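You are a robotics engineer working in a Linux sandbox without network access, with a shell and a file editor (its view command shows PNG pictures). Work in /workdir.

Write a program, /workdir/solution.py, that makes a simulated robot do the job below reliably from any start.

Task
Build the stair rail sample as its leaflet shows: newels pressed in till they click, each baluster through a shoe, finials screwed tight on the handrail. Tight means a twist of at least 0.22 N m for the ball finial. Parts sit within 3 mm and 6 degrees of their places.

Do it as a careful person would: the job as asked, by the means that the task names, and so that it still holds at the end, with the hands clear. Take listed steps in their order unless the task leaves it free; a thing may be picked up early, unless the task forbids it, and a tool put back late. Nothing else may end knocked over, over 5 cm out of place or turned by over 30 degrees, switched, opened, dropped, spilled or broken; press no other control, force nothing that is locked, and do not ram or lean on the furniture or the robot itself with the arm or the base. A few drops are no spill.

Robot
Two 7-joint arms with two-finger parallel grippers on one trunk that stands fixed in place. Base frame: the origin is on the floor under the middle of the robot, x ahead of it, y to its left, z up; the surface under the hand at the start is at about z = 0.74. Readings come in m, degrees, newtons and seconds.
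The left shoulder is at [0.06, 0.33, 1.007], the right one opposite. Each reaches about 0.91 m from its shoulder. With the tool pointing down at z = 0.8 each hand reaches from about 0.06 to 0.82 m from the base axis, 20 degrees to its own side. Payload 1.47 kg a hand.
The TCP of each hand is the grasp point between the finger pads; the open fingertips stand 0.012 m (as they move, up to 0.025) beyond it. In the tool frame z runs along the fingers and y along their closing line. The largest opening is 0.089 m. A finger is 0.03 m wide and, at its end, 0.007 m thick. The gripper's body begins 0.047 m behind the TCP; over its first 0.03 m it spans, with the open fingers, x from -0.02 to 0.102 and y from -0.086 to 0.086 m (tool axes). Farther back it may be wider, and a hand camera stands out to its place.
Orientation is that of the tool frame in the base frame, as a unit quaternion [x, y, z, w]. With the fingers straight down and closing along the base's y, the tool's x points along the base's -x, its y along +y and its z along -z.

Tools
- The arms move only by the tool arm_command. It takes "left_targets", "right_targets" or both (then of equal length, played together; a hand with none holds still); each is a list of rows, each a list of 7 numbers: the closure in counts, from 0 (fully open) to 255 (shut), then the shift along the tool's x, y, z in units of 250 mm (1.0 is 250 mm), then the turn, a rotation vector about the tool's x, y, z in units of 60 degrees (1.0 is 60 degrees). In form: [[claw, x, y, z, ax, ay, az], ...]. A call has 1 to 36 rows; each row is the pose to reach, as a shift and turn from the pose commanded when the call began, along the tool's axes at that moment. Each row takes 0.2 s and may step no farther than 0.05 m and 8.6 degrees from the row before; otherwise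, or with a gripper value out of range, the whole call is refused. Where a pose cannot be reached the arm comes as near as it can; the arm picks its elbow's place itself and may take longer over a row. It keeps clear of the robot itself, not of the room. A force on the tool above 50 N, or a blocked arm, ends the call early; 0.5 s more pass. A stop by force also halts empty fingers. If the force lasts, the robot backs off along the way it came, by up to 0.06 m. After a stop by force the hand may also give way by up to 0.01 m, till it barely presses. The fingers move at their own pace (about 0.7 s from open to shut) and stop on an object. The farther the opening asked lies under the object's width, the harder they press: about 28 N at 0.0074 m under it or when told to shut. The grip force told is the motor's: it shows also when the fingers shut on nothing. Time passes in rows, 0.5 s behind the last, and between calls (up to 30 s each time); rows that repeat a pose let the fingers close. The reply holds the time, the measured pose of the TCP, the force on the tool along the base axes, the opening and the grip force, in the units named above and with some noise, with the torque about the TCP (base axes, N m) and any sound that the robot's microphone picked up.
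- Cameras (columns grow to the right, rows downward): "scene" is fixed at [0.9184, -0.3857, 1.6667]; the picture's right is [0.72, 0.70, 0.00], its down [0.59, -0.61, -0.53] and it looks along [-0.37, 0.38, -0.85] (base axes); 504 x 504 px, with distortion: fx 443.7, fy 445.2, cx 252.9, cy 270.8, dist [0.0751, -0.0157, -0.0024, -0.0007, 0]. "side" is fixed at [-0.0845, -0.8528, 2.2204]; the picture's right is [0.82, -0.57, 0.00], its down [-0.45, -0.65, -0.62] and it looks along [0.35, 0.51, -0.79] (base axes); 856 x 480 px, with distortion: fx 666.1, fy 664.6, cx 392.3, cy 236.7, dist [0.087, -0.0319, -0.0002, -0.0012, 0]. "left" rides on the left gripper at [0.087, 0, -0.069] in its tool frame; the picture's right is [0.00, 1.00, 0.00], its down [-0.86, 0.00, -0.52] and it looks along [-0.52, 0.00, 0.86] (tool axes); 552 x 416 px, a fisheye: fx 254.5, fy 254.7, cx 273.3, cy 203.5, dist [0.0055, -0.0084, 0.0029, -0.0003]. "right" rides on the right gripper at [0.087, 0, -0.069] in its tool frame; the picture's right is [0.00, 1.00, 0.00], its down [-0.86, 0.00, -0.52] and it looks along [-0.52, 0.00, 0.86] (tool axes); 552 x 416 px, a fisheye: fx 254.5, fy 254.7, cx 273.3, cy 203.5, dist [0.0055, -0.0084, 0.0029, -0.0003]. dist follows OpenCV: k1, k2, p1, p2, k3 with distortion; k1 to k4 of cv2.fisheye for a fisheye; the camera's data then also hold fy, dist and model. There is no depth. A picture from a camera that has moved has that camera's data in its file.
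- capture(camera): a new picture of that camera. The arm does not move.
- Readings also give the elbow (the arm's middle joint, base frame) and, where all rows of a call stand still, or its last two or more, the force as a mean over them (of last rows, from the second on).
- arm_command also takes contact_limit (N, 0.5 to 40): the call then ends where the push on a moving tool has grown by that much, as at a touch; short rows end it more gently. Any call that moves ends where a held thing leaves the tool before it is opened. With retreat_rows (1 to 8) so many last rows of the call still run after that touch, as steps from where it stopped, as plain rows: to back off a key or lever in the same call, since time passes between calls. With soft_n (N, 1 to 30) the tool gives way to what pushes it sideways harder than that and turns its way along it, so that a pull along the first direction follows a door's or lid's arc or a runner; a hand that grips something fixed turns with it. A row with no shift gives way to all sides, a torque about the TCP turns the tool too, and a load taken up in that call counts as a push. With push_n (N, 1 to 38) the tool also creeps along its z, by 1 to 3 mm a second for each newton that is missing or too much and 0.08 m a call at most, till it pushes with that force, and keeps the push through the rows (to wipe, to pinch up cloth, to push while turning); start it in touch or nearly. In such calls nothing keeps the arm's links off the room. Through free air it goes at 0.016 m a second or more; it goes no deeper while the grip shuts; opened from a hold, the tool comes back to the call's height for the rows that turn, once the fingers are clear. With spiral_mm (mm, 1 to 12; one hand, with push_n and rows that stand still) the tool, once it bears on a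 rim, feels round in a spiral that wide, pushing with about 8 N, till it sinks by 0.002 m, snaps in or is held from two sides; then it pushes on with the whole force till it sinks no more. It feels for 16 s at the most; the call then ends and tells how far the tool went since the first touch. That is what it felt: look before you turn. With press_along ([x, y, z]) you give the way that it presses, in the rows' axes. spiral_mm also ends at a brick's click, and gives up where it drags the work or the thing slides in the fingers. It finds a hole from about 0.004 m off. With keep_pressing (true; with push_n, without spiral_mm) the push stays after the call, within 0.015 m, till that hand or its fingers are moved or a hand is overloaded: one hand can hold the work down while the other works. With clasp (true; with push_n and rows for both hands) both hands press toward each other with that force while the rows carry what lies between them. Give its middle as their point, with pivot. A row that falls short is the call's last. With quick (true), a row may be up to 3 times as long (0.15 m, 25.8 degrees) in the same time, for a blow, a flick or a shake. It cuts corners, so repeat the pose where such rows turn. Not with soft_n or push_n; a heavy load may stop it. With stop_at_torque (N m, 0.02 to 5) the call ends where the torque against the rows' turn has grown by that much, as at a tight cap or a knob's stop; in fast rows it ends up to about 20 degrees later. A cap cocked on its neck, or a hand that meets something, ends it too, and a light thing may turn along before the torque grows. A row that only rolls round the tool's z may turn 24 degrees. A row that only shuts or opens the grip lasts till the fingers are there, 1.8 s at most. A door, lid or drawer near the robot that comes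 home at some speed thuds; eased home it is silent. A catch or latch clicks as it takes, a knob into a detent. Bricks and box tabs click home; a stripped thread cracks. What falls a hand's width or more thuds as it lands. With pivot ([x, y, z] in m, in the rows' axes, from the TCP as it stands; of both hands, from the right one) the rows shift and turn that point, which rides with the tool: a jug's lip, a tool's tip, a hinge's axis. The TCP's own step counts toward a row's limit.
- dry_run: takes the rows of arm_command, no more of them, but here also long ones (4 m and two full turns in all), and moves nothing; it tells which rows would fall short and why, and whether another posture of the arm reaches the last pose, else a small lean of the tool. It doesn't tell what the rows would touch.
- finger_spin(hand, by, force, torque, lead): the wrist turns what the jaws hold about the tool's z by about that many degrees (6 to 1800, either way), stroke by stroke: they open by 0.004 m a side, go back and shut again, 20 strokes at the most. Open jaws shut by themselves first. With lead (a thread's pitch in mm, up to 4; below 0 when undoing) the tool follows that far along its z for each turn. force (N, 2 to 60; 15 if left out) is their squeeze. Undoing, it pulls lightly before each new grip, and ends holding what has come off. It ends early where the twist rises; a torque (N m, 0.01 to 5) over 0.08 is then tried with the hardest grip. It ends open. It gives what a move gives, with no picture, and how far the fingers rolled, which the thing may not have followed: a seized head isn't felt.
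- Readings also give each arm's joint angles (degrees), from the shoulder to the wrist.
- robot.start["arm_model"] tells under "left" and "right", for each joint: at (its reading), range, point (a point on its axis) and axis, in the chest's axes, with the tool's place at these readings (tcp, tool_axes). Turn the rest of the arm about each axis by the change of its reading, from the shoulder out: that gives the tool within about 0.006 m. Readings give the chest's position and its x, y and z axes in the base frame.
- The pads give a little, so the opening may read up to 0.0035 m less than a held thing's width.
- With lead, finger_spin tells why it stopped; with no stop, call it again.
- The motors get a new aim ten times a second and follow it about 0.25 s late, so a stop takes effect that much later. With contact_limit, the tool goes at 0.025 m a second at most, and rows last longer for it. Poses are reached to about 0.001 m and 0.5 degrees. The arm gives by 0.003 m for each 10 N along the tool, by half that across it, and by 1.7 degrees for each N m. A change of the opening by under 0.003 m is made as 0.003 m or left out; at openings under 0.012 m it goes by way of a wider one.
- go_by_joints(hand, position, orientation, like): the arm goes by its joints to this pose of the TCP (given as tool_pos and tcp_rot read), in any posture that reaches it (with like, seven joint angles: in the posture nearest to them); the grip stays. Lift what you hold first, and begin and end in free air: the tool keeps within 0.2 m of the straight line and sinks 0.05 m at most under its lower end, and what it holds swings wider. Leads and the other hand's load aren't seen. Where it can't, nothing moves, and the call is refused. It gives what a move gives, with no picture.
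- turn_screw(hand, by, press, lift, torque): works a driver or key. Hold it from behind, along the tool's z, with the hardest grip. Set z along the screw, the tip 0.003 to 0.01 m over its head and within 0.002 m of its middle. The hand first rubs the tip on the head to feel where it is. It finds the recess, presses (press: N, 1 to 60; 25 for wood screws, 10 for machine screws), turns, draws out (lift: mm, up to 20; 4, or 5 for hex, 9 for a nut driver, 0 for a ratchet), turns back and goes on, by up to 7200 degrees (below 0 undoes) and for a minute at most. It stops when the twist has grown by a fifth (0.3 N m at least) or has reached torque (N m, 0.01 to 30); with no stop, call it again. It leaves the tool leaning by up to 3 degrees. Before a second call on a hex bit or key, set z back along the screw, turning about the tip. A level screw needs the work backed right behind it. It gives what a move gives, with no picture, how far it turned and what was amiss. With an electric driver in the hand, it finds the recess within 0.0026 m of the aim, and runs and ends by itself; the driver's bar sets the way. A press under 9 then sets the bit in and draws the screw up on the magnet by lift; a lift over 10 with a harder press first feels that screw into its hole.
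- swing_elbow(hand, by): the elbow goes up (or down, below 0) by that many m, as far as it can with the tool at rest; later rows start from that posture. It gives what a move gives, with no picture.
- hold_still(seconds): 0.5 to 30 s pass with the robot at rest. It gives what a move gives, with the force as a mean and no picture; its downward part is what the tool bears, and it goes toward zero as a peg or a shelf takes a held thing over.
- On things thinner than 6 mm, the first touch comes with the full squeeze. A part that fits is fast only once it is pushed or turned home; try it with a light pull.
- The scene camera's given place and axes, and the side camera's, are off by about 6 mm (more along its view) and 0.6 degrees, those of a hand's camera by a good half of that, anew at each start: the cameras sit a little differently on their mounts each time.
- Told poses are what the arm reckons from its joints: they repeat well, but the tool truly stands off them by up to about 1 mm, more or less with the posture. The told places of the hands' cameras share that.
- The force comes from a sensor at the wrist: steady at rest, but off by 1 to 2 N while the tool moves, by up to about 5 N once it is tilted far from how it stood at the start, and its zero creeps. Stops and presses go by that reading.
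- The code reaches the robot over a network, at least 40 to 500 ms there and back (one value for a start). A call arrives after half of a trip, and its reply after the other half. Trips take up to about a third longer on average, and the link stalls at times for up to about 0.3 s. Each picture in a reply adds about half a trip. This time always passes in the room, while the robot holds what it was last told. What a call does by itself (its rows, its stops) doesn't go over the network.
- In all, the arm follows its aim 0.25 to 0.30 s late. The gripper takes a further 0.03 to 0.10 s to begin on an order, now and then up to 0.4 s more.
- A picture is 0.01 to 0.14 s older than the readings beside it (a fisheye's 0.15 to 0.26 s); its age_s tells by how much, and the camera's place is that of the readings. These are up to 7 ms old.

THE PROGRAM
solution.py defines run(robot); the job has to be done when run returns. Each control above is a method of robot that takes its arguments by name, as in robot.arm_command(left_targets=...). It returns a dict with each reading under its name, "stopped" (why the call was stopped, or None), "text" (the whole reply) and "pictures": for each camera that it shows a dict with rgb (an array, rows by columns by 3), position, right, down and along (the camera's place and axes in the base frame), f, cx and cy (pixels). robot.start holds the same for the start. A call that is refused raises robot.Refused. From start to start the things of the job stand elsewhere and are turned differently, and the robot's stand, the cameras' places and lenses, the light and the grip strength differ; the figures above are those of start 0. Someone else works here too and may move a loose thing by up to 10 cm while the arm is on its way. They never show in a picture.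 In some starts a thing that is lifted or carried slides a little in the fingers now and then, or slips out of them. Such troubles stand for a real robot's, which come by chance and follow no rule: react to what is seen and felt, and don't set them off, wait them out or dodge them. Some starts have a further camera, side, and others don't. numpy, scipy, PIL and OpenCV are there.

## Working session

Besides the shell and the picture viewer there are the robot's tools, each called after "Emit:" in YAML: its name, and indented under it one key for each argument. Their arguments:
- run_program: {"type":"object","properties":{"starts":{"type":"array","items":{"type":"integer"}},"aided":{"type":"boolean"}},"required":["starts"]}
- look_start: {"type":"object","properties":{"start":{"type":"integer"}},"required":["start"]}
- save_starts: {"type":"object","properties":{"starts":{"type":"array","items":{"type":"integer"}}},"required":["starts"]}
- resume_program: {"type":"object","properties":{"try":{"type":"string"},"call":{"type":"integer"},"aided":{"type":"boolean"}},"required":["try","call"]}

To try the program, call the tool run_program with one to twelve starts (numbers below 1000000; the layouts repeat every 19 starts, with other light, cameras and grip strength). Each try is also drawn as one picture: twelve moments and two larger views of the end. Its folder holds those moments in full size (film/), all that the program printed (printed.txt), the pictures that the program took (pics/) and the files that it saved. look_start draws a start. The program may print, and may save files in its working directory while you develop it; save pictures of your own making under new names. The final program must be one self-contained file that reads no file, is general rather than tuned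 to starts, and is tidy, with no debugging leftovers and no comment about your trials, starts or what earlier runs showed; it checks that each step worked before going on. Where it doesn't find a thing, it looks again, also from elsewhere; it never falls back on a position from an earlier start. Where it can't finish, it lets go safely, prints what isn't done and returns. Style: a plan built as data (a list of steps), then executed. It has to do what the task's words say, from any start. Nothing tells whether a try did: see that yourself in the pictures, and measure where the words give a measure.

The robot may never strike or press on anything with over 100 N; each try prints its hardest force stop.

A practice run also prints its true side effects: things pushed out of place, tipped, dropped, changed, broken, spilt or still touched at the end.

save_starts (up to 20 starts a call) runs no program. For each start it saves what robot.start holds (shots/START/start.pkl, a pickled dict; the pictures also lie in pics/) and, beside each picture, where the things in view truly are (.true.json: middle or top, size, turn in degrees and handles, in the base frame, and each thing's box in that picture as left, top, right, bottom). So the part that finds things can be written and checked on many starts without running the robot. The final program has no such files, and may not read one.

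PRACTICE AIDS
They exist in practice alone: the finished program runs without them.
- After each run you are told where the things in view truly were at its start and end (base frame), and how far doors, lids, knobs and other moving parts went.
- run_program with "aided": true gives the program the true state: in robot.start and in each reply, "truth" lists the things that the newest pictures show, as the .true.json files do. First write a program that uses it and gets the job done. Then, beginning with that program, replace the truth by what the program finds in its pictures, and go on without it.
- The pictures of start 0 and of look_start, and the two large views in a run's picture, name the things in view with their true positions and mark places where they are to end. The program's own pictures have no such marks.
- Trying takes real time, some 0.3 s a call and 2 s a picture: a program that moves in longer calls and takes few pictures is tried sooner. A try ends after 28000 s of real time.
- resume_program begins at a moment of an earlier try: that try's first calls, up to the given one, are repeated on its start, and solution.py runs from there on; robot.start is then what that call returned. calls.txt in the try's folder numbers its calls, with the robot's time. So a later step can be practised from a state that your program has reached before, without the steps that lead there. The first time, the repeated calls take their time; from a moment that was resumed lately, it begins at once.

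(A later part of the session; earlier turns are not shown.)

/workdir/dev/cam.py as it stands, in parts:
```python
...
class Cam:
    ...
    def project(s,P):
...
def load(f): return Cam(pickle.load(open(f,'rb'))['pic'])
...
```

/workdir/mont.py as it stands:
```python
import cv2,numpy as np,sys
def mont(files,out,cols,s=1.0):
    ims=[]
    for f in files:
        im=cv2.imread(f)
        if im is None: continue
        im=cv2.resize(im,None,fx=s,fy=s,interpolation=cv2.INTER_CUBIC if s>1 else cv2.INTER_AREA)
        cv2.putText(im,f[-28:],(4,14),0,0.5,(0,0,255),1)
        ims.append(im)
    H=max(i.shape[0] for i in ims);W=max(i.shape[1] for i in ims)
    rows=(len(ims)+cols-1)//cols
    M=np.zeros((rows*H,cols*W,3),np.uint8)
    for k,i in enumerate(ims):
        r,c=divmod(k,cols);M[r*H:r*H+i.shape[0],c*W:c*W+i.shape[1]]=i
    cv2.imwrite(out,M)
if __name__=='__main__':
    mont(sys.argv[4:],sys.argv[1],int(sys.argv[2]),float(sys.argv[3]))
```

Emit:
run_program:
  starts: [0,2,5,14]
  aided: true

```text
start 0: the program ran to its end; ended at 50 s after 34 calls; force stops 0; side effects: none; picture: runs/004_start0/film.png
truly, at the start (base frame, m): oak sample base middle [0.557, 0.087, 0.763], turned -88.0 degrees; oak shoe rail middle [0.709, 0.122, 0.748], turned 73.0 degrees; iron shoe middle [0.711, -0.08, 0.751], turned 158.0 degrees; twisted baluster middle [0.546, -0.231, 0.843], turned -97.0 degrees; iron shoe middle [0.584, -0.334, 0.751], turned -137.0 degrees; knuckle baluster middle [0.486, -0.224, 0.843], turned -97.0 degrees; iron shoe middle [0.826, -0.145, 0.751], turned -75.0 degrees; knuckle baluster middle [0.605, -0.239, 0.843], turned -97.0 degrees; iron shoe middle [0.398, -0.288, 0.751], turned -18.0 degrees; twisted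 baluster middle [0.665, -0.246, 0.843], turned -97.0 degrees; white newel skirt middle [0.439, 0.546, 0.753], turned 99.0 degrees; oak newel skirt middle [0.689, 0.452, 0.753], turned 173.0 degrees; oak handrail middle [0.448, 0.053, 0.76], turned -90.0 degrees; white newel middle [0.392, 0.376, 0.761], turned -85.0 degrees; oak newel middle [0.68, 0.578, 0.761], turned -35.0 degrees; ball finial middle [0.574, 0.568, 0.757], turned -167.0 degrees
truly, at the end (base frame, m): oak sample base middle [0.557, 0.087, 0.763], turned -88.0 degrees; oak shoe rail middle [0.709, 0.122, 0.748], turned 73.0 degrees; iron shoe middle [0.711, -0.08, 0.751], turned 158.0 degrees; twisted baluster middle [0.546, -0.231, 0.843], turned -97.0 degrees; iron shoe middle [0.584, -0.334, 0.751], turned -137.0 degrees; knuckle baluster middle [0.486, -0.224, 0.843], turned -97.0 degrees; iron shoe middle [0.826, -0.145, 0.751], turned -75.0 degrees; knuckle baluster middle [0.605, -0.239, 0.843], turned -97.0 degrees; iron shoe middle [0.398, -0.288, 0.751], turned -18.0 degrees; twisted baluster middle [0.665, -0.246, 0.843], turned -97.0 degrees; white newel skirt middle [0.439, 0.546, 0.753], turned 99.0 degrees; oak newel skirt middle [0.689, 0.452, 0.753], turned 173.0 degrees; oak handrail middle [0.448, 0.053, 0.76], turned -90.0 degrees; white newel middle [0.392, 0.376, 0.761], turned -85.0 degrees; oak newel middle [0.68, 0.578, 0.761], turned -35.0 degrees; ball finial middle [0.574, 0.568, 0.757], turned -167.0 degrees
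one [] J [35.1, -5.1, -20.2, 108.5, -1.6, 76.5, -154.8] t 4.4 3.71
snap L0 2.2
move left [0.5  0.22 1.05] err [-0.2 -0.1  0.1] [ 0.32 -0.06  0.21] None [] J [31.7, -5.3, -16.6, 108.9, -1.8, 76.2, -94.3] t 7.2 6.28
snap L1 2.42
move left [0.5  0.22 1.05] err [-0.2  0.5 -0.9] [-0.21  0.1   0.2 ] None [] J [28.1, -5.3, -13.5, 109.1, -1.0, 76.0, -35.0] t 9.9 6.47
snap L2 2.11
move left [0.5  0.22 1.05] err [-0.4 -0.5  0.3] [ 0.25 -0.21  0.21] None [] J [24.9, -5.3, -10.1, 109.0, -1.2, 76.1, 25.3] t 12.8 6.76
snap L3 2.69
move left [0.5  0.22 1.05] err [-0.5 -0.2 -0.5] [-0.09 -0.07 -0.36] None [] J [21.6, -5.2, -7.2, 109.1, -0.6, 75.9, 84.2] t 15.6 7.2
snap L4 2.45
move left [0.52 0.42 1.05] err [0.5 0.8 0. ] [ 0.01 -0.11 -0.02] None [] J [11.7, -2.3, -22.3, 105.6, -0.9, 76.4, -0.4] t 18.7 8.19
snap L5 2.95
move left [0.66 0.42 1.05] err [ 0.2 -0.6  0.8] [-0.13  0.22  0.1 ] None [] J [8.1, 30.3, -26.0, 64.6, 12.9, 87.9, -5.2] t 20.8 5.15
snap L6 2.08
move left [0.55 0.35 1.1 ] err [-0.1 -0.2 -0.5] [ 0.11 -0.17  0.02] None [] J [21.5, -14.6, -21.3, 116.0, -6.2, 57.5, 2.3] t 23.0 5.24
snap L7 2.15
move left [0.35 0.45 1.1 ] err [-0.4  0.7 -1.2] [-0.23  0.   -0.11] None [] J [13.6, -35.8, -24.9, 123.6, -14.0, 89.7, -7.0] t 25.4 6.47
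move right [ 0.5  -0.22  1.05] err [-0.8 -2.1 -0.8] [ 0.13  0.09 -0.04] None [] J [85.7, -14.0, -64.9, 108.9, -12.8, 77.5, -135.7] t 28.3 8.85
snap R0 2.3
move right [ 0.5  -0.22  1.05] err [-0.2  0.8  0. ] [-0.32 -0.03  0.23] None [] J [74.0, -9.1, -55.5, 108.6, -8.0, 76.9, -79.6] t 31.9 10.6
snap R1 3.14
move right [ 0.5  -0.22  1.05] err [0.5 0.1 0.1] [-0.11 -0.04 -0.01] None [] J [69.1, -8.3, -51.4, 108.7, -6.8, 76.6, -20.4] t 34.7 6.7
snap R2 2.11
move right [ 0.5  -0.22  1.05] err [ 0.2  0.4 -0.3] [ 0.23 -0.04 -0.15] None [] J [61.1, -7.3, -44.2, 109.0, -5.1, 76.2, 38.5] t 37.5 6.4
snap R3 2.83
move right [ 0.5  -0.22  1.05] err [-0.4  0.4  0.3] [ 0.01 -0.16 -0.02] None [] J [54.3, -6.8, -37.8, 109.1, -4.3, 76.1, 97.7] t 40.3 5.98
snap R4 1.77
move right [ 0.55 -0.4   1.05] err [ 0.  -0.7  0. ] [ 0.11  0.11 -0.23] None [] J [46.5, 5.6, -57.5, 99.5, 5.0, 77.6, -11.8] t 43.7 8.11
snap R5 2.51
move right [ 0.55 -0.05  1.05] err [-1.2  0.1 -0.3] [-0.23  0.11  0.34] None [] J [62.5, 21.8, -42.1, 80.7, 14.4, 83.1, 20.4] t 47.7 9.73
snap R6 2.17
move right [ 0.55 -0.05  0.9 ] err [ 0.4 -0.7  0. ] [ 0.    0.   -0.11] None [] J [63.7, 26.9, -40.3, 99.5, 19.5, 60.8, 17.0] t 49.7 5.22
snap R7 2.75
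wall 1798439420.1798158 162.77519011497498

start 2: the program ran to its end; ended at 43 s after 34 calls; force stops 0; side effects: none; picture: runs/004_start2/film.png
truly, at the start (base frame, m): oak sample base middle [0.564, -0.032, 0.763], turned -87.0 degrees; oak shoe rail middle [0.704, -0.126, 0.748], turned 94.0 degrees; iron shoe middle [0.57, -0.488, 0.751], turned 150.0 degrees; twisted baluster middle [0.501, -0.349, 0.843], turned -73.0 degrees; iron shoe middle [0.683, -0.484, 0.751], turned 176.0 degrees; knuckle baluster middle [0.444, -0.367, 0.843], turned -73.0 degrees; iron shoe middle [0.868, -0.358, 0.751], turned -161.0 degrees; knuckle baluster middle [0.559, -0.332, 0.843], turned -73.0 degrees; iron shoe middle [0.475, -0.458, 0.751], turned -141.0 degrees; twisted baluster middle [0.616, -0.315, 0.843], turned -73.0 degrees; white newel skirt middle [0.788, 0.393, 0.753], turned -44.0 degrees; oak newel skirt middle [0.631, 0.457, 0.753], turned -161.0 degrees; oak handrail middle [0.442, -0.014, 0.76], turned -88.0 degrees; white newel middle [0.709, 0.164, 0.856], turned -93.0 degrees; oak newel middle [0.607, 0.34, 0.856], turned -111.0 degrees; ball finial middle [0.44, 0.298, 0.757], turned 26.0 degrees
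truly, at the end (base frame, m): oak sample base middle [0.564, -0.032, 0.763], turned -87.0 degrees; oak shoe rail middle [0.704, -0.126, 0.748], turned 94.0 degrees; iron shoe middle [0.57, -0.488, 0.751], turned 150.0 degrees; twisted baluster middle [0.501, -0.349, 0.843], turned -73.0 degrees; iron shoe middle [0.683, -0.484, 0.751], turned 176.0 degrees; knuckle baluster middle [0.444, -0.367, 0.843], turned -73.0 degrees; iron shoe middle [0.868, -0.358, 0.751], turned -161.0 degrees; knuckle baluster middle [0.559, -0.332, 0.843], turned -73.0 degrees; iron shoe middle [0.475, -0.458, 0.751], turned -141.0 degrees; twisted baluster middle [0.616, -0.315, 0.843], turned -73.0 degrees; white newel skirt middle [0.788, 0.393, 0.753], turned -44.0 degrees; oak newel skirt middle [0.631, 0.457, 0.753], turned -161.0 degrees; oak handrail middle [0.442, -0.014, 0.76], turned -88.0 degrees; white newel middle [0.709, 0.164, 0.856], turned -93.0 degrees; oak newel middle [0.607, 0.34, 0.856], turned -111.0 degrees; ball finial middle [0.44, 0.298, 0.757], turned 26.0 degrees
12 -0.13] None [] J [29.2, -5.1, -14.5, 108.7, -1.4, 76.4, -155.0] t 3.9 4.14
snap L0 1.7
move left [0.5  0.22 1.05] err [-0.2  0.  -0.7] [ 0.07 -0.09  0.37] None [] J [26.1, -5.2, -11.4, 109.1, -1.2, 76.0, -94.6] t 6.2 5.64
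snap L1 2.06
move left [0.5  0.22 1.05] err [ 0.1 -0.5  0.5] [ 0.05  0.1  -0.31] None [] J [23.1, -5.0, -8.7, 108.6, -0.7, 76.4, -35.6] t 8.6 5.78
snap L2 1.56
move left [0.5  0.22 1.05] err [-0.3  0.3 -0.2] [-0.1  -0.12  0.1 ] None [] J [20.1, -5.3, -5.9, 109.2, -0.5, 75.9, 24.5] t 10.9 5.97
snap L3 1.66
move left [0.5  0.22 1.05] err [-0.2  0.4 -0.2] [-0.09 -0.07  0.05] None [] J [17.2, -5.2, -3.1, 109.1, -0.3, 76.0, 84.3] t 13.3 6.06
snap L4 2.05
move left [0.52 0.42 1.05] err [0.3 0.3 0.2] [ 0.1   0.12 -0.24] None [] J [7.5, -2.1, -18.1, 105.5, -0.8, 76.6, -0.8] t 15.8 7.45
snap L5 1.48
move left [0.66 0.42 1.05] err [ 0.4 -0.3  0.4] [ 0.02 -0.23  0.33] None [] J [5.4, 29.1, -21.3, 65.7, 10.2, 86.7, -3.6] t 18.1 6.64
snap L6 1.57
move left [0.55 0.35 1.1 ] err [ 0.7  1.3 -0.4] [-0.07 -0.04 -0.25] None [] J [16.2, -13.8, -16.9, 115.6, -4.1, 57.7, 0.3] t 20.5 6.68
snap L7 2.09
move left [0.35 0.45 1.1 ] err [-1.1 -1.3  0.3] [0.11 0.11 0.  ] None [] J [9.0, -34.8, -21.5, 123.6, -12.1, 89.4, -8.7] t 22.4 5.57
move right [ 0.5  -0.22  1.05] err [ 0.7 -2.   0. ] [-0.04 -0.23 -0.04] None [] J [91.6, -17.3, -68.6, 108.5, -16.5, 78.3, -132.8] t 25.1 7.57
snap R0 1.58
move right [ 0.5  -0.22  1.05] err [ 0.1  0.6 -0.5] [-0.16 -0.01 -0.1 ] None [] J [79.1, -10.6, -59.8, 108.7, -9.6, 76.9, -78.0] t 28.2 9.01
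snap R1 2.21
move right [ 0.5  -0.22  1.05] err [0.  0.6 0.1] [-0.19  0.18 -0.12] None [] J [71.1, -8.5, -53.1, 108.5, -7.0, 76.9, -20.0] t 30.6 7.62
snap R2 2.08
move right [ 0.5  -0.22  1.05] err [-0.4 -0.7  0. ] [0.25 0.07 0.08] None [] J [62.6, -7.5, -45.9, 108.9, -5.2, 76.5, 38.2] t 33.0 6.22
snap R3 1.49
move right [ 0.5  -0.22  1.05] err [-0.3  0.  -0.4] [-0.16 -0.01 -0.02] None [] J [59.0, -7.0, -42.2, 108.9, -5.1, 76.4, 98.2] t 35.4 6.06
snap R4 1.88
move right [ 0.55 -0.4   1.05] err [0.8 0.9 0.8] [0.34 0.11 0.34] None [] J [51.5, 6.8, -63.2, 99.2, 6.5, 77.9, -13.3] t 38.3 7.58
snap R5 1.41
move right [ 0.55 -0.05  1.05] err [ 1.5 -1.2 -1.7] [-0.23 -0.11 -0.34] None [] J [64.8, 23.1, -45.9, 80.5, 16.3, 83.2, 19.7] t 40.9 6.21
snap R6 1.94
move right [ 0.55 -0.05  0.9 ] err [-0.2  0.3 -1.1] [ 0.11 -0.23  0.23] None [] J [66.3, 27.8, -43.3, 99.7, 21.5, 60.9, 15.4] t 42.6 4.26
snap R7 1.39
wall 1798439399.3909955 142.20365858078003

start 5: the program ran to its end; ended at 49 s after 34 calls; force stops 0; side effects: none; picture: runs/004_start5/film.png
truly, at the start (base frame, m): oak sample base middle [0.464, -0.095, 0.763], turned -87.0 degrees; oak shoe rail middle [0.578, -0.168, 0.748], turned -93.0 degrees; iron shoe middle [0.374, -0.475, 0.751], turned 91.0 degrees; twisted baluster middle [0.445, -0.372, 0.843], turned -85.0 degrees; iron shoe middle [0.516, -0.454, 0.751], turned 146.0 degrees; knuckle baluster middle [0.385, -0.378, 0.843], turned -85.0 degrees; iron shoe middle [0.47, -0.525, 0.751], turned 6.0 degrees; knuckle baluster middle [0.504, -0.367, 0.843], turned -85.0 degrees; iron shoe middle [0.594, -0.456, 0.751], turned 175.0 degrees; twisted baluster middle [0.564, -0.361, 0.843], turned -85.0 degrees; white newel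 skirt middle [0.7, 0.21, 0.753], turned -18.0 degrees; oak newel skirt middle [0.658, 0.385, 0.753], turned -53.0 degrees; oak handrail middle [0.334, -0.09, 0.76], turned 93.0 degrees; white newel middle [0.603, 0.113, 0.761], turned -105.0 degrees; oak newel middle [0.513, 0.334, 0.761], turned 142.0 degrees; ball finial middle [0.386, 0.345, 0.757], turned 100.0 degrees
truly, at the end (base frame, m): oak sample base middle [0.464, -0.095, 0.763], turned -87.0 degrees; oak shoe rail middle [0.578, -0.168, 0.748], turned -93.0 degrees; iron shoe middle [0.374, -0.475, 0.751], turned 91.0 degrees; twisted baluster middle [0.445, -0.372, 0.843], turned -85.0 degrees; iron shoe middle [0.516, -0.454, 0.751], turned 146.0 degrees; knuckle baluster middle [0.385, -0.378, 0.843], turned -85.0 degrees; iron shoe middle [0.47, -0.525, 0.751], turned 6.0 degrees; knuckle baluster middle [0.504, -0.367, 0.843], turned -85.0 degrees; iron shoe middle [0.594, -0.456, 0.751], turned 175.0 degrees; twisted baluster middle [0.564, -0.361, 0.843], turned -85.0 degrees; white newel skirt middle [0.7, 0.21, 0.753], turned -18.0 degrees; oak newel skirt middle [0.658, 0.385, 0.753], turned -53.0 degrees; oak handrail middle [0.334, -0.09, 0.76], turned 93.0 degrees; white newel middle [0.603, 0.113, 0.761], turned -105.0 degrees; oak newel middle [0.513, 0.334, 0.761], turned 142.0 degrees; ball finial middle [0.386, 0.345, 0.757], turned 100.0 degrees
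one [] J [11.3, -5.1, 2.6, 109.1, 0.4, 76.1, -156.3] t 3.4 5.24
snap L0 2.39
move left [0.5  0.22 1.05] err [0.3 0.1 0. ] [ 0.07 -0.09  0.05] None [] J [9.1, -5.1, 4.7, 108.9, 0.4, 76.1, -96.3] t 6.5 6.47
snap L1 2.96
move left [0.5  0.22 1.05] err [0.2 0.2 0. ] [0.15 0.06 0.2 ] None [] J [6.9, -5.0, 6.8, 108.8, 0.5, 76.3, -36.3] t 9.6 6.7
snap L2 2.18
move left [0.5  0.22 1.05] err [ 0.  -0.1 -0.1] [-0.01  0.11 -0.13] None [] J [4.8, -5.1, 8.8, 108.8, 0.9, 76.3, 23.3] t 12.7 6.76
snap L3 3.07
move left [0.5  0.22 1.05] err [-0.4 -0.4  0.5] [-0.07  0.09  0.05] None [] J [2.6, -5.2, 10.9, 108.9, 1.1, 76.2, 83.2] t 15.8 7.6
snap L4 2.86
move left [0.52 0.42 1.05] err [ 0.7  0.4 -0.1] [-0.08 -0.35 -0.02] None [] J [-6.3, -2.3, -4.8, 105.9, 0.0, 76.1, -1.1] t 19.0 8.38
snap L5 3.2
move left [0.66 0.42 1.05] err [ 0.5 -0.8 -0.4] [ 0.08  0.35 -0.13] None [] J [-5.9, 28.5, -3.8, 64.9, 1.6, 86.9, 0.6] t 21.5 6.16
snap L6 2.51
move left [0.55 0.35 1.1 ] err [-1.2  0.   0. ] [ 0.07 -0.28  0.25] None [] J [-1.9, -13.8, -0.7, 116.4, 0.7, 57.1, -2.7] t 23.9 5.76
snap L7 2.47
move left [0.35 0.45 1.1 ] err [0.9 1.4 0. ] [-0.11 -0.34 -0.23] None [] J [-8.1, -32.1, -10.4, 123.9, -5.3, 87.4, -16.9] t 26.6 7.09
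move right [ 0.5  -0.22  1.05] err [ 0.1 -0.5 -1.3] [-0.23  0.04  0.08] None [] J [-89.8, -55.0, 67.3, 104.7, 49.8, 99.2, 175.0] t 28.7 5.92
snap R0 2.52
move right [ 0.5  -0.22  1.05] err [-0.6 -1.1 -1.9] [-0.37  0.47 42.66] None [] J [-124.6, -98.3, 33.7, 100.6, 88.0, 146.5, 175.2] t 30.7 5.33
snap R1 4.22
move right [ 0.5  -0.22  1.05] err [-0.2  0.1 -1.6] [  0.11   0.46 102.8 ] None [] J [-124.5, -98.1, 33.9, 100.4, 88.2, 146.6, 175.4] t 32.4 4.02
snap R2 2.26
move right [ 0.5  -0.22  1.05] err [-0.2  0.1 -1.6] [  0.41   0.43 162.8 ] None [] J [-124.5, -98.1, 33.9, 100.4, 88.2, 146.6, 175.4] t 34.1 3.53
snap R3 2.41
move right [ 0.5  -0.22  1.05] err [-1.   0.   0.1] [-0.01  0.16 -0.1 ] None [] J [-122.8, -96.7, 35.6, 100.6, 86.6, 144.7, 38.3] t 39.1 11.73
snap R4 2.78
move right [ 0.55 -0.4   1.05] err [ 0.8 -0.2  0.2] [ 0.  0. -0.] None [] J [-142.1, -88.5, 45.1, 92.2, 85.7, 134.8, -56.7] t 42.8 7.69
snap R5 2.28
move right [ 0.55 -0.05  1.05] err [-0.5 -0.2  0.5] [ 0.    0.   -0.11] None [] J [-115.5, -86.8, 43.2, 75.2, 100.9, 135.9, -7.3] t 46.1 7.44
snap R6 2.94
move right [ 0.55 -0.05  0.9 ] err [ 0.6  0.2 -1. ] [ 0.11  0.   -0.  ] None [] J [-103.3, -102.0, 57.5, 94.4, 101.6, 122.7, -10.7] t 48.5 6.09
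snap R7 2.31
wall 1798439415.3326151 158.7221007347107

start 14: the program ran to its end; ended at 41 s after 34 calls; force stops 0; side effects: none; picture: runs/004_start14/film.png
truly, at the start (base frame, m): oak sample base middle [0.471, -0.027, 0.763], turned 88.0 degrees; oak shoe rail middle [0.596, -0.033, 0.748], turned 89.0 degrees; iron shoe middle [0.768, -0.429, 0.751], turned 27.0 degrees; twisted baluster middle [0.454, -0.348, 0.843], turned -76.0 degrees; iron shoe middle [0.302, -0.369, 0.751], turned 16.0 degrees; knuckle baluster middle [0.396, -0.362, 0.843], turned -76.0 degrees; iron shoe middle [0.69, -0.327, 0.751], turned -172.0 degrees; knuckle baluster middle [0.512, -0.334, 0.843], turned -76.0 degrees; iron shoe middle [0.573, -0.512, 0.751], turned -6.0 degrees; twisted baluster middle [0.571, -0.32, 0.843], turned -76.0 degrees; white newel skirt middle [0.292, 0.343, 0.753], turned -98.0 degrees; oak newel skirt middle [0.572, 0.401, 0.753], turned -72.0 degrees; oak handrail middle [0.307, 0.035, 0.76], turned -93.0 degrees; white newel middle [0.678, 0.338, 0.761], turned 78.0 degrees; oak newel middle [0.375, 0.28, 0.761], turned 93.0 degrees; ball finial middle [0.47, 0.409, 0.757], turned -24.0 degrees
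truly, at the end (base frame, m): oak sample base middle [0.471, -0.027, 0.763], turned 88.0 degrees; oak shoe rail middle [0.596, -0.033, 0.748], turned 89.0 degrees; iron shoe middle [0.768, -0.429, 0.751], turned 27.0 degrees; twisted baluster middle [0.454, -0.348, 0.843], turned -76.0 degrees; iron shoe middle [0.302, -0.369, 0.751], turned 16.0 degrees; knuckle baluster middle [0.396, -0.362, 0.843], turned -76.0 degrees; iron shoe middle [0.69, -0.327, 0.751], turned -172.0 degrees; knuckle baluster middle [0.512, -0.334, 0.843], turned -76.0 degrees; iron shoe middle [0.573, -0.512, 0.751], turned -6.0 degrees; twisted baluster middle [0.571, -0.32, 0.843], turned -76.0 degrees; white newel skirt middle [0.292, 0.343, 0.753], turned -98.0 degrees; oak newel skirt middle [0.572, 0.401, 0.753], turned -72.0 degrees; oak handrail middle [0.307, 0.035, 0.76], turned -93.0 degrees; white newel middle [0.678, 0.338, 0.761], turned 78.0 degrees; oak newel middle [0.375, 0.28, 0.761], turned 93.0 degrees; ball finial middle [0.47, 0.409, 0.757], turned -24.0 degrees
3, 76.3, -155.1] t 3.8 4.01
snap L0 1.98
move left [0.5  0.22 1.05] err [ 0.4 -0.6 -0.4] [0.03 0.16 0.3 ] None [] J [26.1, -4.9, -11.5, 108.6, -1.0, 76.3, -94.7] t 6.2 5.78
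snap L1 2.25
move left [0.5  0.22 1.05] err [-0.2  0.1  0.3] [ 0.16 -0.2  -0.16] None [] J [23.1, -5.3, -8.5, 109.2, -1.0, 75.9, -35.3] t 8.6 5.83
snap L2 1.61
move left [0.5  0.22 1.05] err [-0.6  0.   0.1] [-0.11 -0.01 -0.13] None [] J [19.9, -5.2, -5.7, 109.1, -0.4, 76.1, 24.3] t 10.9 5.89
snap L3 1.73
move left [0.5  0.22 1.05] err [ 0.4 -0.1  0.1] [0.   0.   0.05] None [] J [17.1, -5.0, -2.9, 108.8, -0.3, 76.2, 84.3] t 13.3 5.72
snap L4 2.12
move left [0.52 0.42 1.05] err [ 0.2  0.6 -0.9] [-0.24  0.09  0.1 ] None [] J [7.3, -2.1, -18.1, 105.6, -0.5, 76.5, -0.7] t 15.7 7.03
snap L5 1.64
move left [0.66 0.42 1.05] err [-0.9 -1.1  2.1] [-0.08 -0.35 -0.24] None [] J [5.7, 28.7, -21.4, 66.1, 10.2, 86.6, -4.1] t 18.0 6.95
snap L6 1.71
move left [0.55 0.35 1.1 ] err [ 1.8 -0.2 -1.1] [0.28 0.08 0.4 ] None [] J [16.6, -13.6, -16.9, 115.5, -4.8, 57.6, 1.6] t 20.4 6.72
snap L7 2.04
move left [0.35 0.45 1.1 ] err [0.5 1.7 0. ] [-0.23  0.   -0.11] None [] J [9.6, -34.6, -22.4, 123.3, -12.3, 89.3, -9.1] t 22.3 5.73
move right [ 0.5  -0.22  1.05] err [-1.  -1.2  0.5] [ 0.21 -0.15  0.19] None [] J [-88.8, -53.8, 67.2, 105.2, 49.0, 98.3, 175.1] t 24.9 7.62
snap R0 1.72
move right [ 0.5  -0.22  1.05] err [-0.9 -0.7  0.8] [-0.56 -0.3  42.8 ] None [] J [-123.2, -97.4, 34.7, 101.0, 87.1, 144.9, 175.3] t 26.4 4.51
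snap R1 2.09
move right [ 0.5  -0.22  1.05] err [-0.8 -0.7  0.5] [-2.500e-01 -9.000e-02  1.028e+02] None [] J [-123.3, -97.2, 35.0, 100.9, 87.1, 145.0, 175.4] t 27.5 3.01
snap R2 1.59
move right [ 0.5  -0.22  1.05] err [-0.8 -0.7  0.5] [-3.200e-01  6.000e-02  1.628e+02] None [] J [-123.3, -97.2, 35.0, 100.9, 87.1, 145.0, 175.4] t 28.6 3.34
snap R3 1.71
move right [ 0.5  -0.22  1.05] err [ 0.2  1.4 -0.6] [0.16 0.01 0.14] None [] J [-120.4, -95.1, 38.1, 100.7, 84.7, 141.9, 38.7] t 33.9 16.05
snap R4 2.16
move right [ 0.55 -0.4   1.05] err [ 0.3 -0.7  1.1] [-0.34 -0.   -0.  ] None [] J [-139.5, -85.9, 48.1, 92.3, 82.2, 131.3, -56.3] t 36.6 6.99
snap R5 1.55
move right [ 0.55 -0.05  1.05] err [0.5 0.1 1.1] [ 0.   -0.11 -0.23] None [] J [-114.0, -85.1, 45.9, 74.9, 97.9, 133.7, -7.4] t 39.2 6.1
snap R6 1.88
move right [ 0.55 -0.05  0.9 ] err [ 0.2 -0.6 -0.5] [0.34 0.11 0.23] None [] J [-103.2, -101.6, 57.8, 94.4, 101.3, 122.6, -11.1] t 40.8 3.78
snap R7 1.47
wall 1798439392.645322 140.3628146648407
```

```bash
cd /workdir; grep wall runs/*/printed.txt; cat runs/*_start5/printed.txt | cut -c1-220
```

```text
runs/004_start0/printed.txt:wall 1798439257.404626
runs/004_start0/printed.txt:wall 1798439420.1798158 162.77519011497498
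runs/004_start14/printed.txt:wall 1798439252.2825074
runs/004_start14/printed.txt:wall 1798439392.645322 140.3628146648407
runs/004_start2/printed.txt:wall 1798439257.1873372
runs/004_start2/printed.txt:wall 1798439399.3909955 142.20365858078003
runs/004_start5/printed.txt:wall 1798439256.6105146
runs/004_start5/printed.txt:wall 1798439415.3326151 158.7221007347107
wall 1798439256.6105146
move right [ 0.4  -0.42  1.08] err [-0.3 -0.9 -0.4] [ 0.09 -0.13  0.08] None [] J [-63.6, -32.5, 35.8, 121.5, 18.5, 85.9, 166.3] t 1.4 3.44
move left [0.5  0.22 1.05] err [-0.2  0.2 -0.4] [-0.11 -0.01 -0.02] None [] J [11.3, -5.1, 2.6, 109.1, 0.4, 76.1, -156.3] t 3.4 5.24
snap L0 2.39
move left [0.5  0.22 1.05] err [0.3 0.1 0. ] [ 0.07 -0.09  0.05] None [] J [9.1, -5.1, 4.7, 108.9, 0.4, 76.1, -96.3] t 6.5 6.47
snap L1 2.96
move left [0.5  0.22 1.05] err [0.2 0.2 0. ] [0.15 0.06 0.2 ] None [] J [6.9, -5.0, 6.8, 108.8, 0.5, 76.3, -36.3] t 9.6 6.7
snap L2 2.18
move left [0.5  0.22 1.05] err [ 0.  -0.1 -0.1] [-0.01  0.11 -0.13] None [] J [4.8, -5.1, 8.8, 108.8, 0.9, 76.3, 23.3] t 12.7 6.76
snap L3 3.07
move left [0.5  0.22 1.05] err [-0.4 -0.4  0.5] [-0.07  0.09  0.05] None [] J [2.6, -5.2, 10.9, 108.9, 1.1, 76.2, 83.2] t 15.8 7.6
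snap L4 2.86
move left [0.52 0.42 1.05] err [ 0.7  0.4 -0.1] [-0.08 -0.35 -0.02] None [] J [-6.3, -2.3, -4.8, 105.9, 0.0, 76.1, -1.1] t 19.0 8.38
snap L5 3.2
move left [0.66 0.42 1.05] err [ 0.5 -0.8 -0.4] [ 0.08  0.35 -0.13] None [] J [-5.9, 28.5, -3.8, 64.9, 1.6, 86.9, 0.6] t 21.5 6.16
snap L6 2.51
move left [0.55 0.35 1.1 ] err [-1.2  0.   0. ] [ 0.07 -0.28  0.25] None [] J [-1.9, -13.8, -0.7, 116.4, 0.7, 57.1, -2.7] t 23.9 5.76
snap L7 2.47
move left [0.35 0.45 1.1 ] err [0.9 1.4 0. ] [-0.11 -0.34 -0.23] None [] J [-8.1, -32.1, -10.4, 123.9, -5.3, 87.4, -16.9] t 26.6 7.09
move right [ 0.5  -0.22  1.05] err [ 0.1 -0.5 -1.3] [-0.23  0.04  0.08] None [] J [-89.8, -55.0, 67.3, 104.7, 49.8, 99.2, 175.0] t 28.7 5.92
snap R0 2.52
move right [ 0.5  -0.22  1.05] err [-0.6 -1.1 -1.9] [-0.37  0.47 42.66] None [] J [-124.6, -98.3, 33.7, 100.6, 88.0, 146.5, 175.2] t 30.7 5.33
snap R1 4.22
move right [ 0.5  -0.22  1.05] err [-0.2  0.1 -1.6] [  0.11   0.46 102.8 ] None [] J [-124.5, -98.1, 33.9, 100.4, 88.2, 146.6, 175.4] t 32.4 4.02
snap R2 2.26
move right [ 0.5  -0.22  1.05] err [-0.2  0.1 -1.6] [  0.41   0.43 162.8 ] None [] J [-124.5, -98.1, 33.9, 100.4, 88.2, 146.6, 175.4] t 34.1 3.53
snap R3 2.41
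move right [ 0.5  -0.22  1.05] err [-1.   0.   0.1] [-0.01  0.16 -0.1 ] None [] J [-122.8, -96.7, 35.6, 100.6, 86.6, 144.7, 38.3] t 39.1 11.73
snap R4 2.78
move right [ 0.55 -0.4   1.05] err [ 0.8 -0.2  0.2] [ 0.  0. -0.] None [] J [-142.1, -88.5, 45.1, 92.2, 85.7, 134.8, -56.7] t 42.8 7.69
snap R5 2.28
move right [ 0.55 -0.05  1.05] err [-0.5 -0.2  0.5] [ 0.    0.   -0.11] None [] J [-115.5, -86.8, 43.2, 75.2, 100.9, 135.9, -7.3] t 46.1 7.44
snap R6 2.94
move right [ 0.55 -0.05  0.9 ] err [ 0.6  0.2 -1. ] [ 0.11  0.   -0.  ] None [] J [-103.3, -102.0, 57.5, 94.4, 101.6, 122.7, -10.7] t 48.5 6.09
snap R7 2.31
wall 1798439415.3326151 158.7221007347107
```

```bash
cd /workdir; python3 mont.py v/a.png 3 1.1 runs/004_start0/{L1,L3,L5,L6,R3,R7}.png
```

```text
(no output)
```

View /workdir/v/a.png

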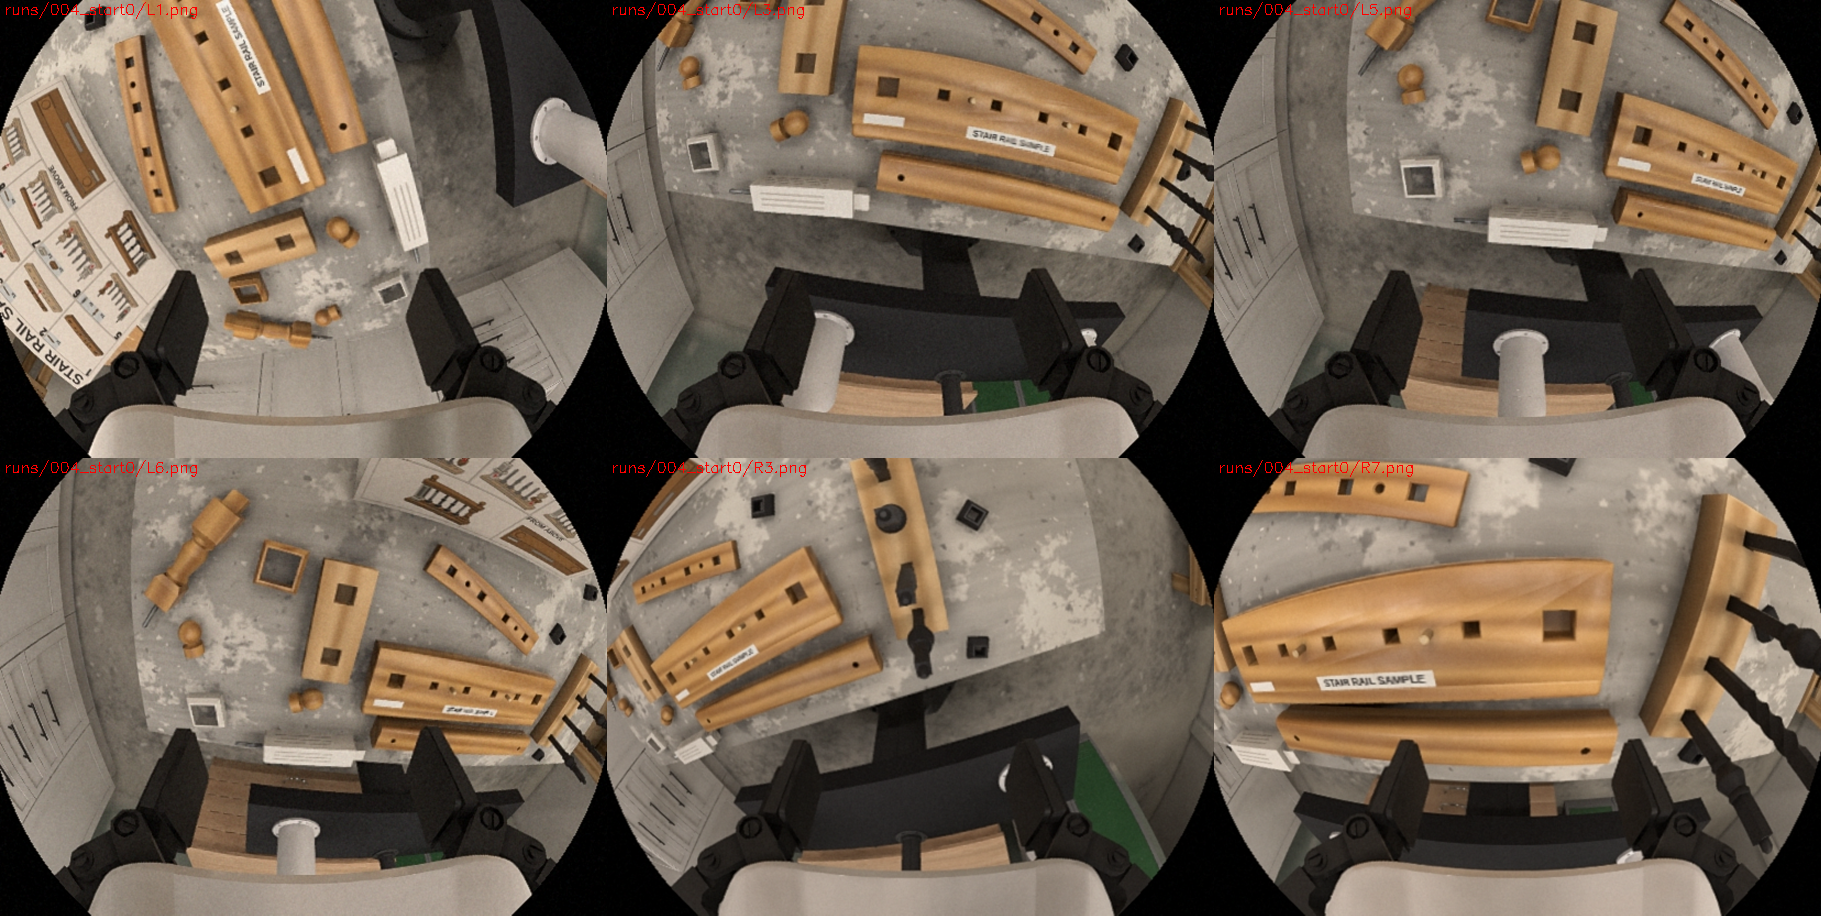

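```bash
cd /workdir; cat > dev/calib_test.py <<'E'
import sys;sys.path.insert(0,'dev')
from cam import *
import time,copy
from scipy.spatial.transform import Rotation as Rot
from scipy.optimize import least_squares
ZT=0.74
def corr(c,x):
    d=copy.copy(c); d.o=c.o+c.M.T@x[:3]; d.M=Rot.from_rotvec(x[3:6]).as_matrix().T@c.M
    return d
X0,X1,Y0,Y1=0.25,0.95,-0.7,0.7
def ortho(c,res,z=ZT):
    xs=np.arange(X0,X1,res);ys=np.arange(Y0,Y1,res)
    P=np.stack(np.broadcast_arrays(xs[:,None],ys[None,:],z),-1)
    uv=c.project(P).astype(np.float32)
    im=cv2.remap(c.rgb,uv[...,0],uv[...,1],cv2.INTER_CUBIC)
    d=P-c.o; d/=np.linalg.norm(d,axis=-1,keepdims=True)
    ok=(uv[...,0]>3)&(uv[...,0]<c.rgb.shape[1]-4)&(uv[...,1]>3)&(uv[...,1]<c.c[1]+35)&(d@c.M[2]>0.55)&(d[...,2]<-0.6)
    return im,ok
def matches(cams,res=0.001,W=12,S=14):
    G=[];OK=[]
    for c in cams:
        im,ok=ortho(c,res)
        f=im.astype(np.float32)+1; g=f.sum(2)/3
        fb=cv2.GaussianBlur(f,(0,0),1.5)
        sat=(fb[...,0]-fb[...,2])/fb.sum(2)
        good=ok&(sat<np.percentile(sat[ok],30)+0.08)&(g>0.5*np.median(g[ok]))
        OK.append(cv2.erode(good.astype(np.uint8),np.ones((2*W+5,2*W+5),np.uint8)))
        l=np.log(g); G.append(cv2.GaussianBlur(l,(0,0),1.0)-cv2.GaussianBlur(l,(0,0),6))
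    out=[]
    for i in range(len(cams)):
        for j in range(i+1,len(cams)):
            m=OK[i]&OK[j]; m[:W+S+1]=0;m[-W-S-1:]=0;m[:,:W+S+1]=0;m[:,-W-S-1:]=0
            pts=cv2.goodFeaturesToTrack(G[i],40,0.02,18,mask=m,blockSize=11)
            if pts is None: continue
            for x,y in pts.reshape(-1,2).astype(int):
                r=cv2.matchTemplate(G[j][y-W-S:y+W+S+1,x-W-S:x+W+S+1],G[i][y-W:y+W+1,x-W:x+W+1],cv2.TM_CCOEFF_NORMED)
                a,b=np.unravel_index(r.argmax(),r.shape)
                if r[a,b]<0.75 or min(a,b)<1 or max(a,b)>2*S-1: continue
                g=np.array([r[a+1,b]-r[a-1,b],r[a,b+1]-r[a,b-1]])/2
                hxy=(r[a+1,b+1]+r[a-1,b-1]-r[a+1,b-1]-r[a-1,b+1])/4
                H=np.array([[r[a+1,b]+r[a-1,b]-2*r[a,b],hxy],[hxy,r[a,b+1]+r[a,b-1]-2*r[a,b]]])
                if np.linalg.eigvalsh(H).max()>-0.02: continue
                o=np.array([a-S,b-S])-np.linalg.solve(H,g)
                p=np.array([X0+y*res,Y0+x*res,ZT]);q=p+[o[0]*res,o[1]*res,0]
                out.append((i,j,cams[i].M@(p-cams[i].o),cams[j].M@(q-cams[j].o)))
    return out
def solve(cams,ms,x0,perview=False):
    I=np.array([m[0] for m in ms]);J=np.array([m[1] for m in ms]);A=np.array([m[2] for m in ms]);B=np.array([m[3] for m in ms])
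    n=len(cams)
    def res(x):
        cs=[corr(c,x) for c in cams]
        if perview: cs=[corr(c,x[7+6*k:13+6*k]) for k,c in enumerate(cs)]
        O=np.array([c.o for c in cs]);M=np.array([c.M for c in cs])
        def h(I,A):
            d=np.einsum('nij,ni->nj',M[I],A);return (O[I]+d*((ZT+x[6]-O[I][:,2])/d[:,2])[:,None])[:,:2]
        r=(h(I,A)-h(J,B)).ravel()/0.0003
        pr=[x[6]/0.0002]
        if perview: pr=np.r_[pr,(x[7:].reshape(-1,6)/np.r_[[0.0005]*3,[0.001]*3]).ravel()]
        return np.r_[r,pr]
    if perview: x0=np.r_[x0[:7],np.zeros(6*n)]
    s=least_squares(res,x0,loss='soft_l1',x_scale=0.001); s=least_squares(res,s.x,loss='cauchy',x_scale=0.001)
    r=s.fun[:2*len(ms)]*0.3
    return s.x,np.median(np.abs(r))*1.48
if __name__=='__main__':
  for d in sys.argv[1:]:
    for h in 'LR':
        cams=[load(f'{d}/{h}{k}.pkl') for k in range(8)]
        x=np.zeros(7)
        for it in range(2):
            t=time.time()
            ms=matches([corr(c,x) for c in cams],S=14 if it==0 else 5)
            x,e=solve(cams,ms,x)
            print(d,h,len(ms),np.round(x[:3]*1000,2),np.round(np.degrees(x[3:6]),3),round(x[6]*1000,2),'rms',round(e,3),round(time.time()-t,1))
        x2,e=solve(cams,ms,x,True);print('  pv',np.round(x2[:3]*1000,2),np.round(np.degrees(x2[3:6]),3),round(e,3));
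        print(np.round(x2[7:].reshape(-1,6)*np.r_[[1000]*3,[57.3]*3],2).T)
        np.save(f'{d}/{h}cal.npy',x)
E
python3 dev/calib_test.py runs/004_start0 runs/004_start2
```

```text
runs/004_start0 L 881 [-2.17  2.23  4.42] [-0.023 -0.004  0.371] -2.17 rms 0.628 1.8
runs/004_start0 L 849 [-2.3   2.17  4.41] [-0.033  0.009  0.377] -2.24 rms 0.587 1.9
  pv [-1.93  2.71  3.64] [-0.039 -0.101  0.376] 0.245
[[ 0.03 -0.19  0.1  -0.21 -0.5  -0.01  0.76  0.59]
 [ 0.37  0.05 -0.18  0.02 -0.62 -0.14  0.18  0.06]
 [-0.17  0.03  0.22 -0.19 -0.13 -0.05  0.23  0.09]
 [ 0.01 -0.11 -0.09  0.03  0.02 -0.   -0.04  0.04]
 [ 0.18  0.07  0.02 -0.01  0.06 -0.09 -0.08 -0.05]
 [ 0.12 -0.02 -0.04 -0.06  0.06  0.02 -0.03  0.07]]
runs/004_start0 R 738 [-0.82 -3.01 -6.95] [ 0.14  -0.464  0.141] 0.04 rms 0.357 1.7
runs/004_start0 R 810 [-0.84 -3.08 -6.95] [ 0.133 -0.46   0.143] 0.03 rms 0.369 1.8
  pv [-1.05 -3.58 -7.41] [ 0.119 -0.429  0.233] 0.195
[[-0.14  0.06 -0.11  0.22 -0.24 -0.13  0.08  0.74]
 [ 0.04 -0.39 -0.62 -0.03  0.38  1.08 -0.19  0.29]
 [-0.03  0.25 -0.17 -0.18 -0.21  0.01  0.4   0.06]
 [-0.13 -0.19 -0.15  0.02  0.06  0.09  0.   -0.02]
 [-0.06 -0.01  0.03 -0.02 -0.04  0.12  0.02  0.02]
 [-0.03  0.01  0.08  0.07  0.02 -0.06 -0.01 -0.03]]
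runs/004_start2 L 829 [ 3.12  2.59 -0.24] [-0.272  0.181  0.149] 0.49 rms 0.705 1.7
runs/004_start2 L 913 [ 2.95  2.59 -0.13] [-0.273  0.2    0.165] 0.26 rms 0.749 1.8
  pv [2.87 2.31 1.97] [-0.415  0.046  0.146] 0.189
[[-0.24  0.06 -0.05 -0.07 -0.08 -0.05  0.13  0.61]
 [ 0.54 -0.02  0.73 -0.58 -0.12 -0.47 -0.03  0.22]
 [-0.5  -0.11  0.06 -0.27 -1.01  0.33  0.74  0.39]
 [ 0.49  0.05  0.02 -0.08  0.23 -0.22  0.   -0.04]
 [ 0.44  0.42  0.18 -0.06 -0.02  0.37  0.    0.  ]
 [-0.04  0.02  0.1   0.   -0.17  0.03 -0.11  0.  ]]
runs/004_start2 R 677 [  0.75  38.11 -65.55] [-0.153  0.081 -0.005] 74.65 rms 0.627 1.7
runs/004_start2 R 4 [  15.24 1621.6   960.62] [ -2.84   26.94  -32.224] 0.0 rms 0.073 1.8
  pv [  12.11 1656.42  981.33] [ -2.904  27.092 -32.207] 0.072
[[ 0.  0.  0. -0.  0. -0. -0.  0.]
 [-0.  0. -0.  0.  0. -0. -0.  0.]
 [-0.  0. -0. -0. -0. -0.  0. -0.]
 [ 0. -0. -0. -0.  0.  0.  0. -0.]
 [-0.  0. -0. -0.  0. -0.  0. -0.]
 [ 0. -0.  0.  0.  0. -0. -0.  0.]]
```

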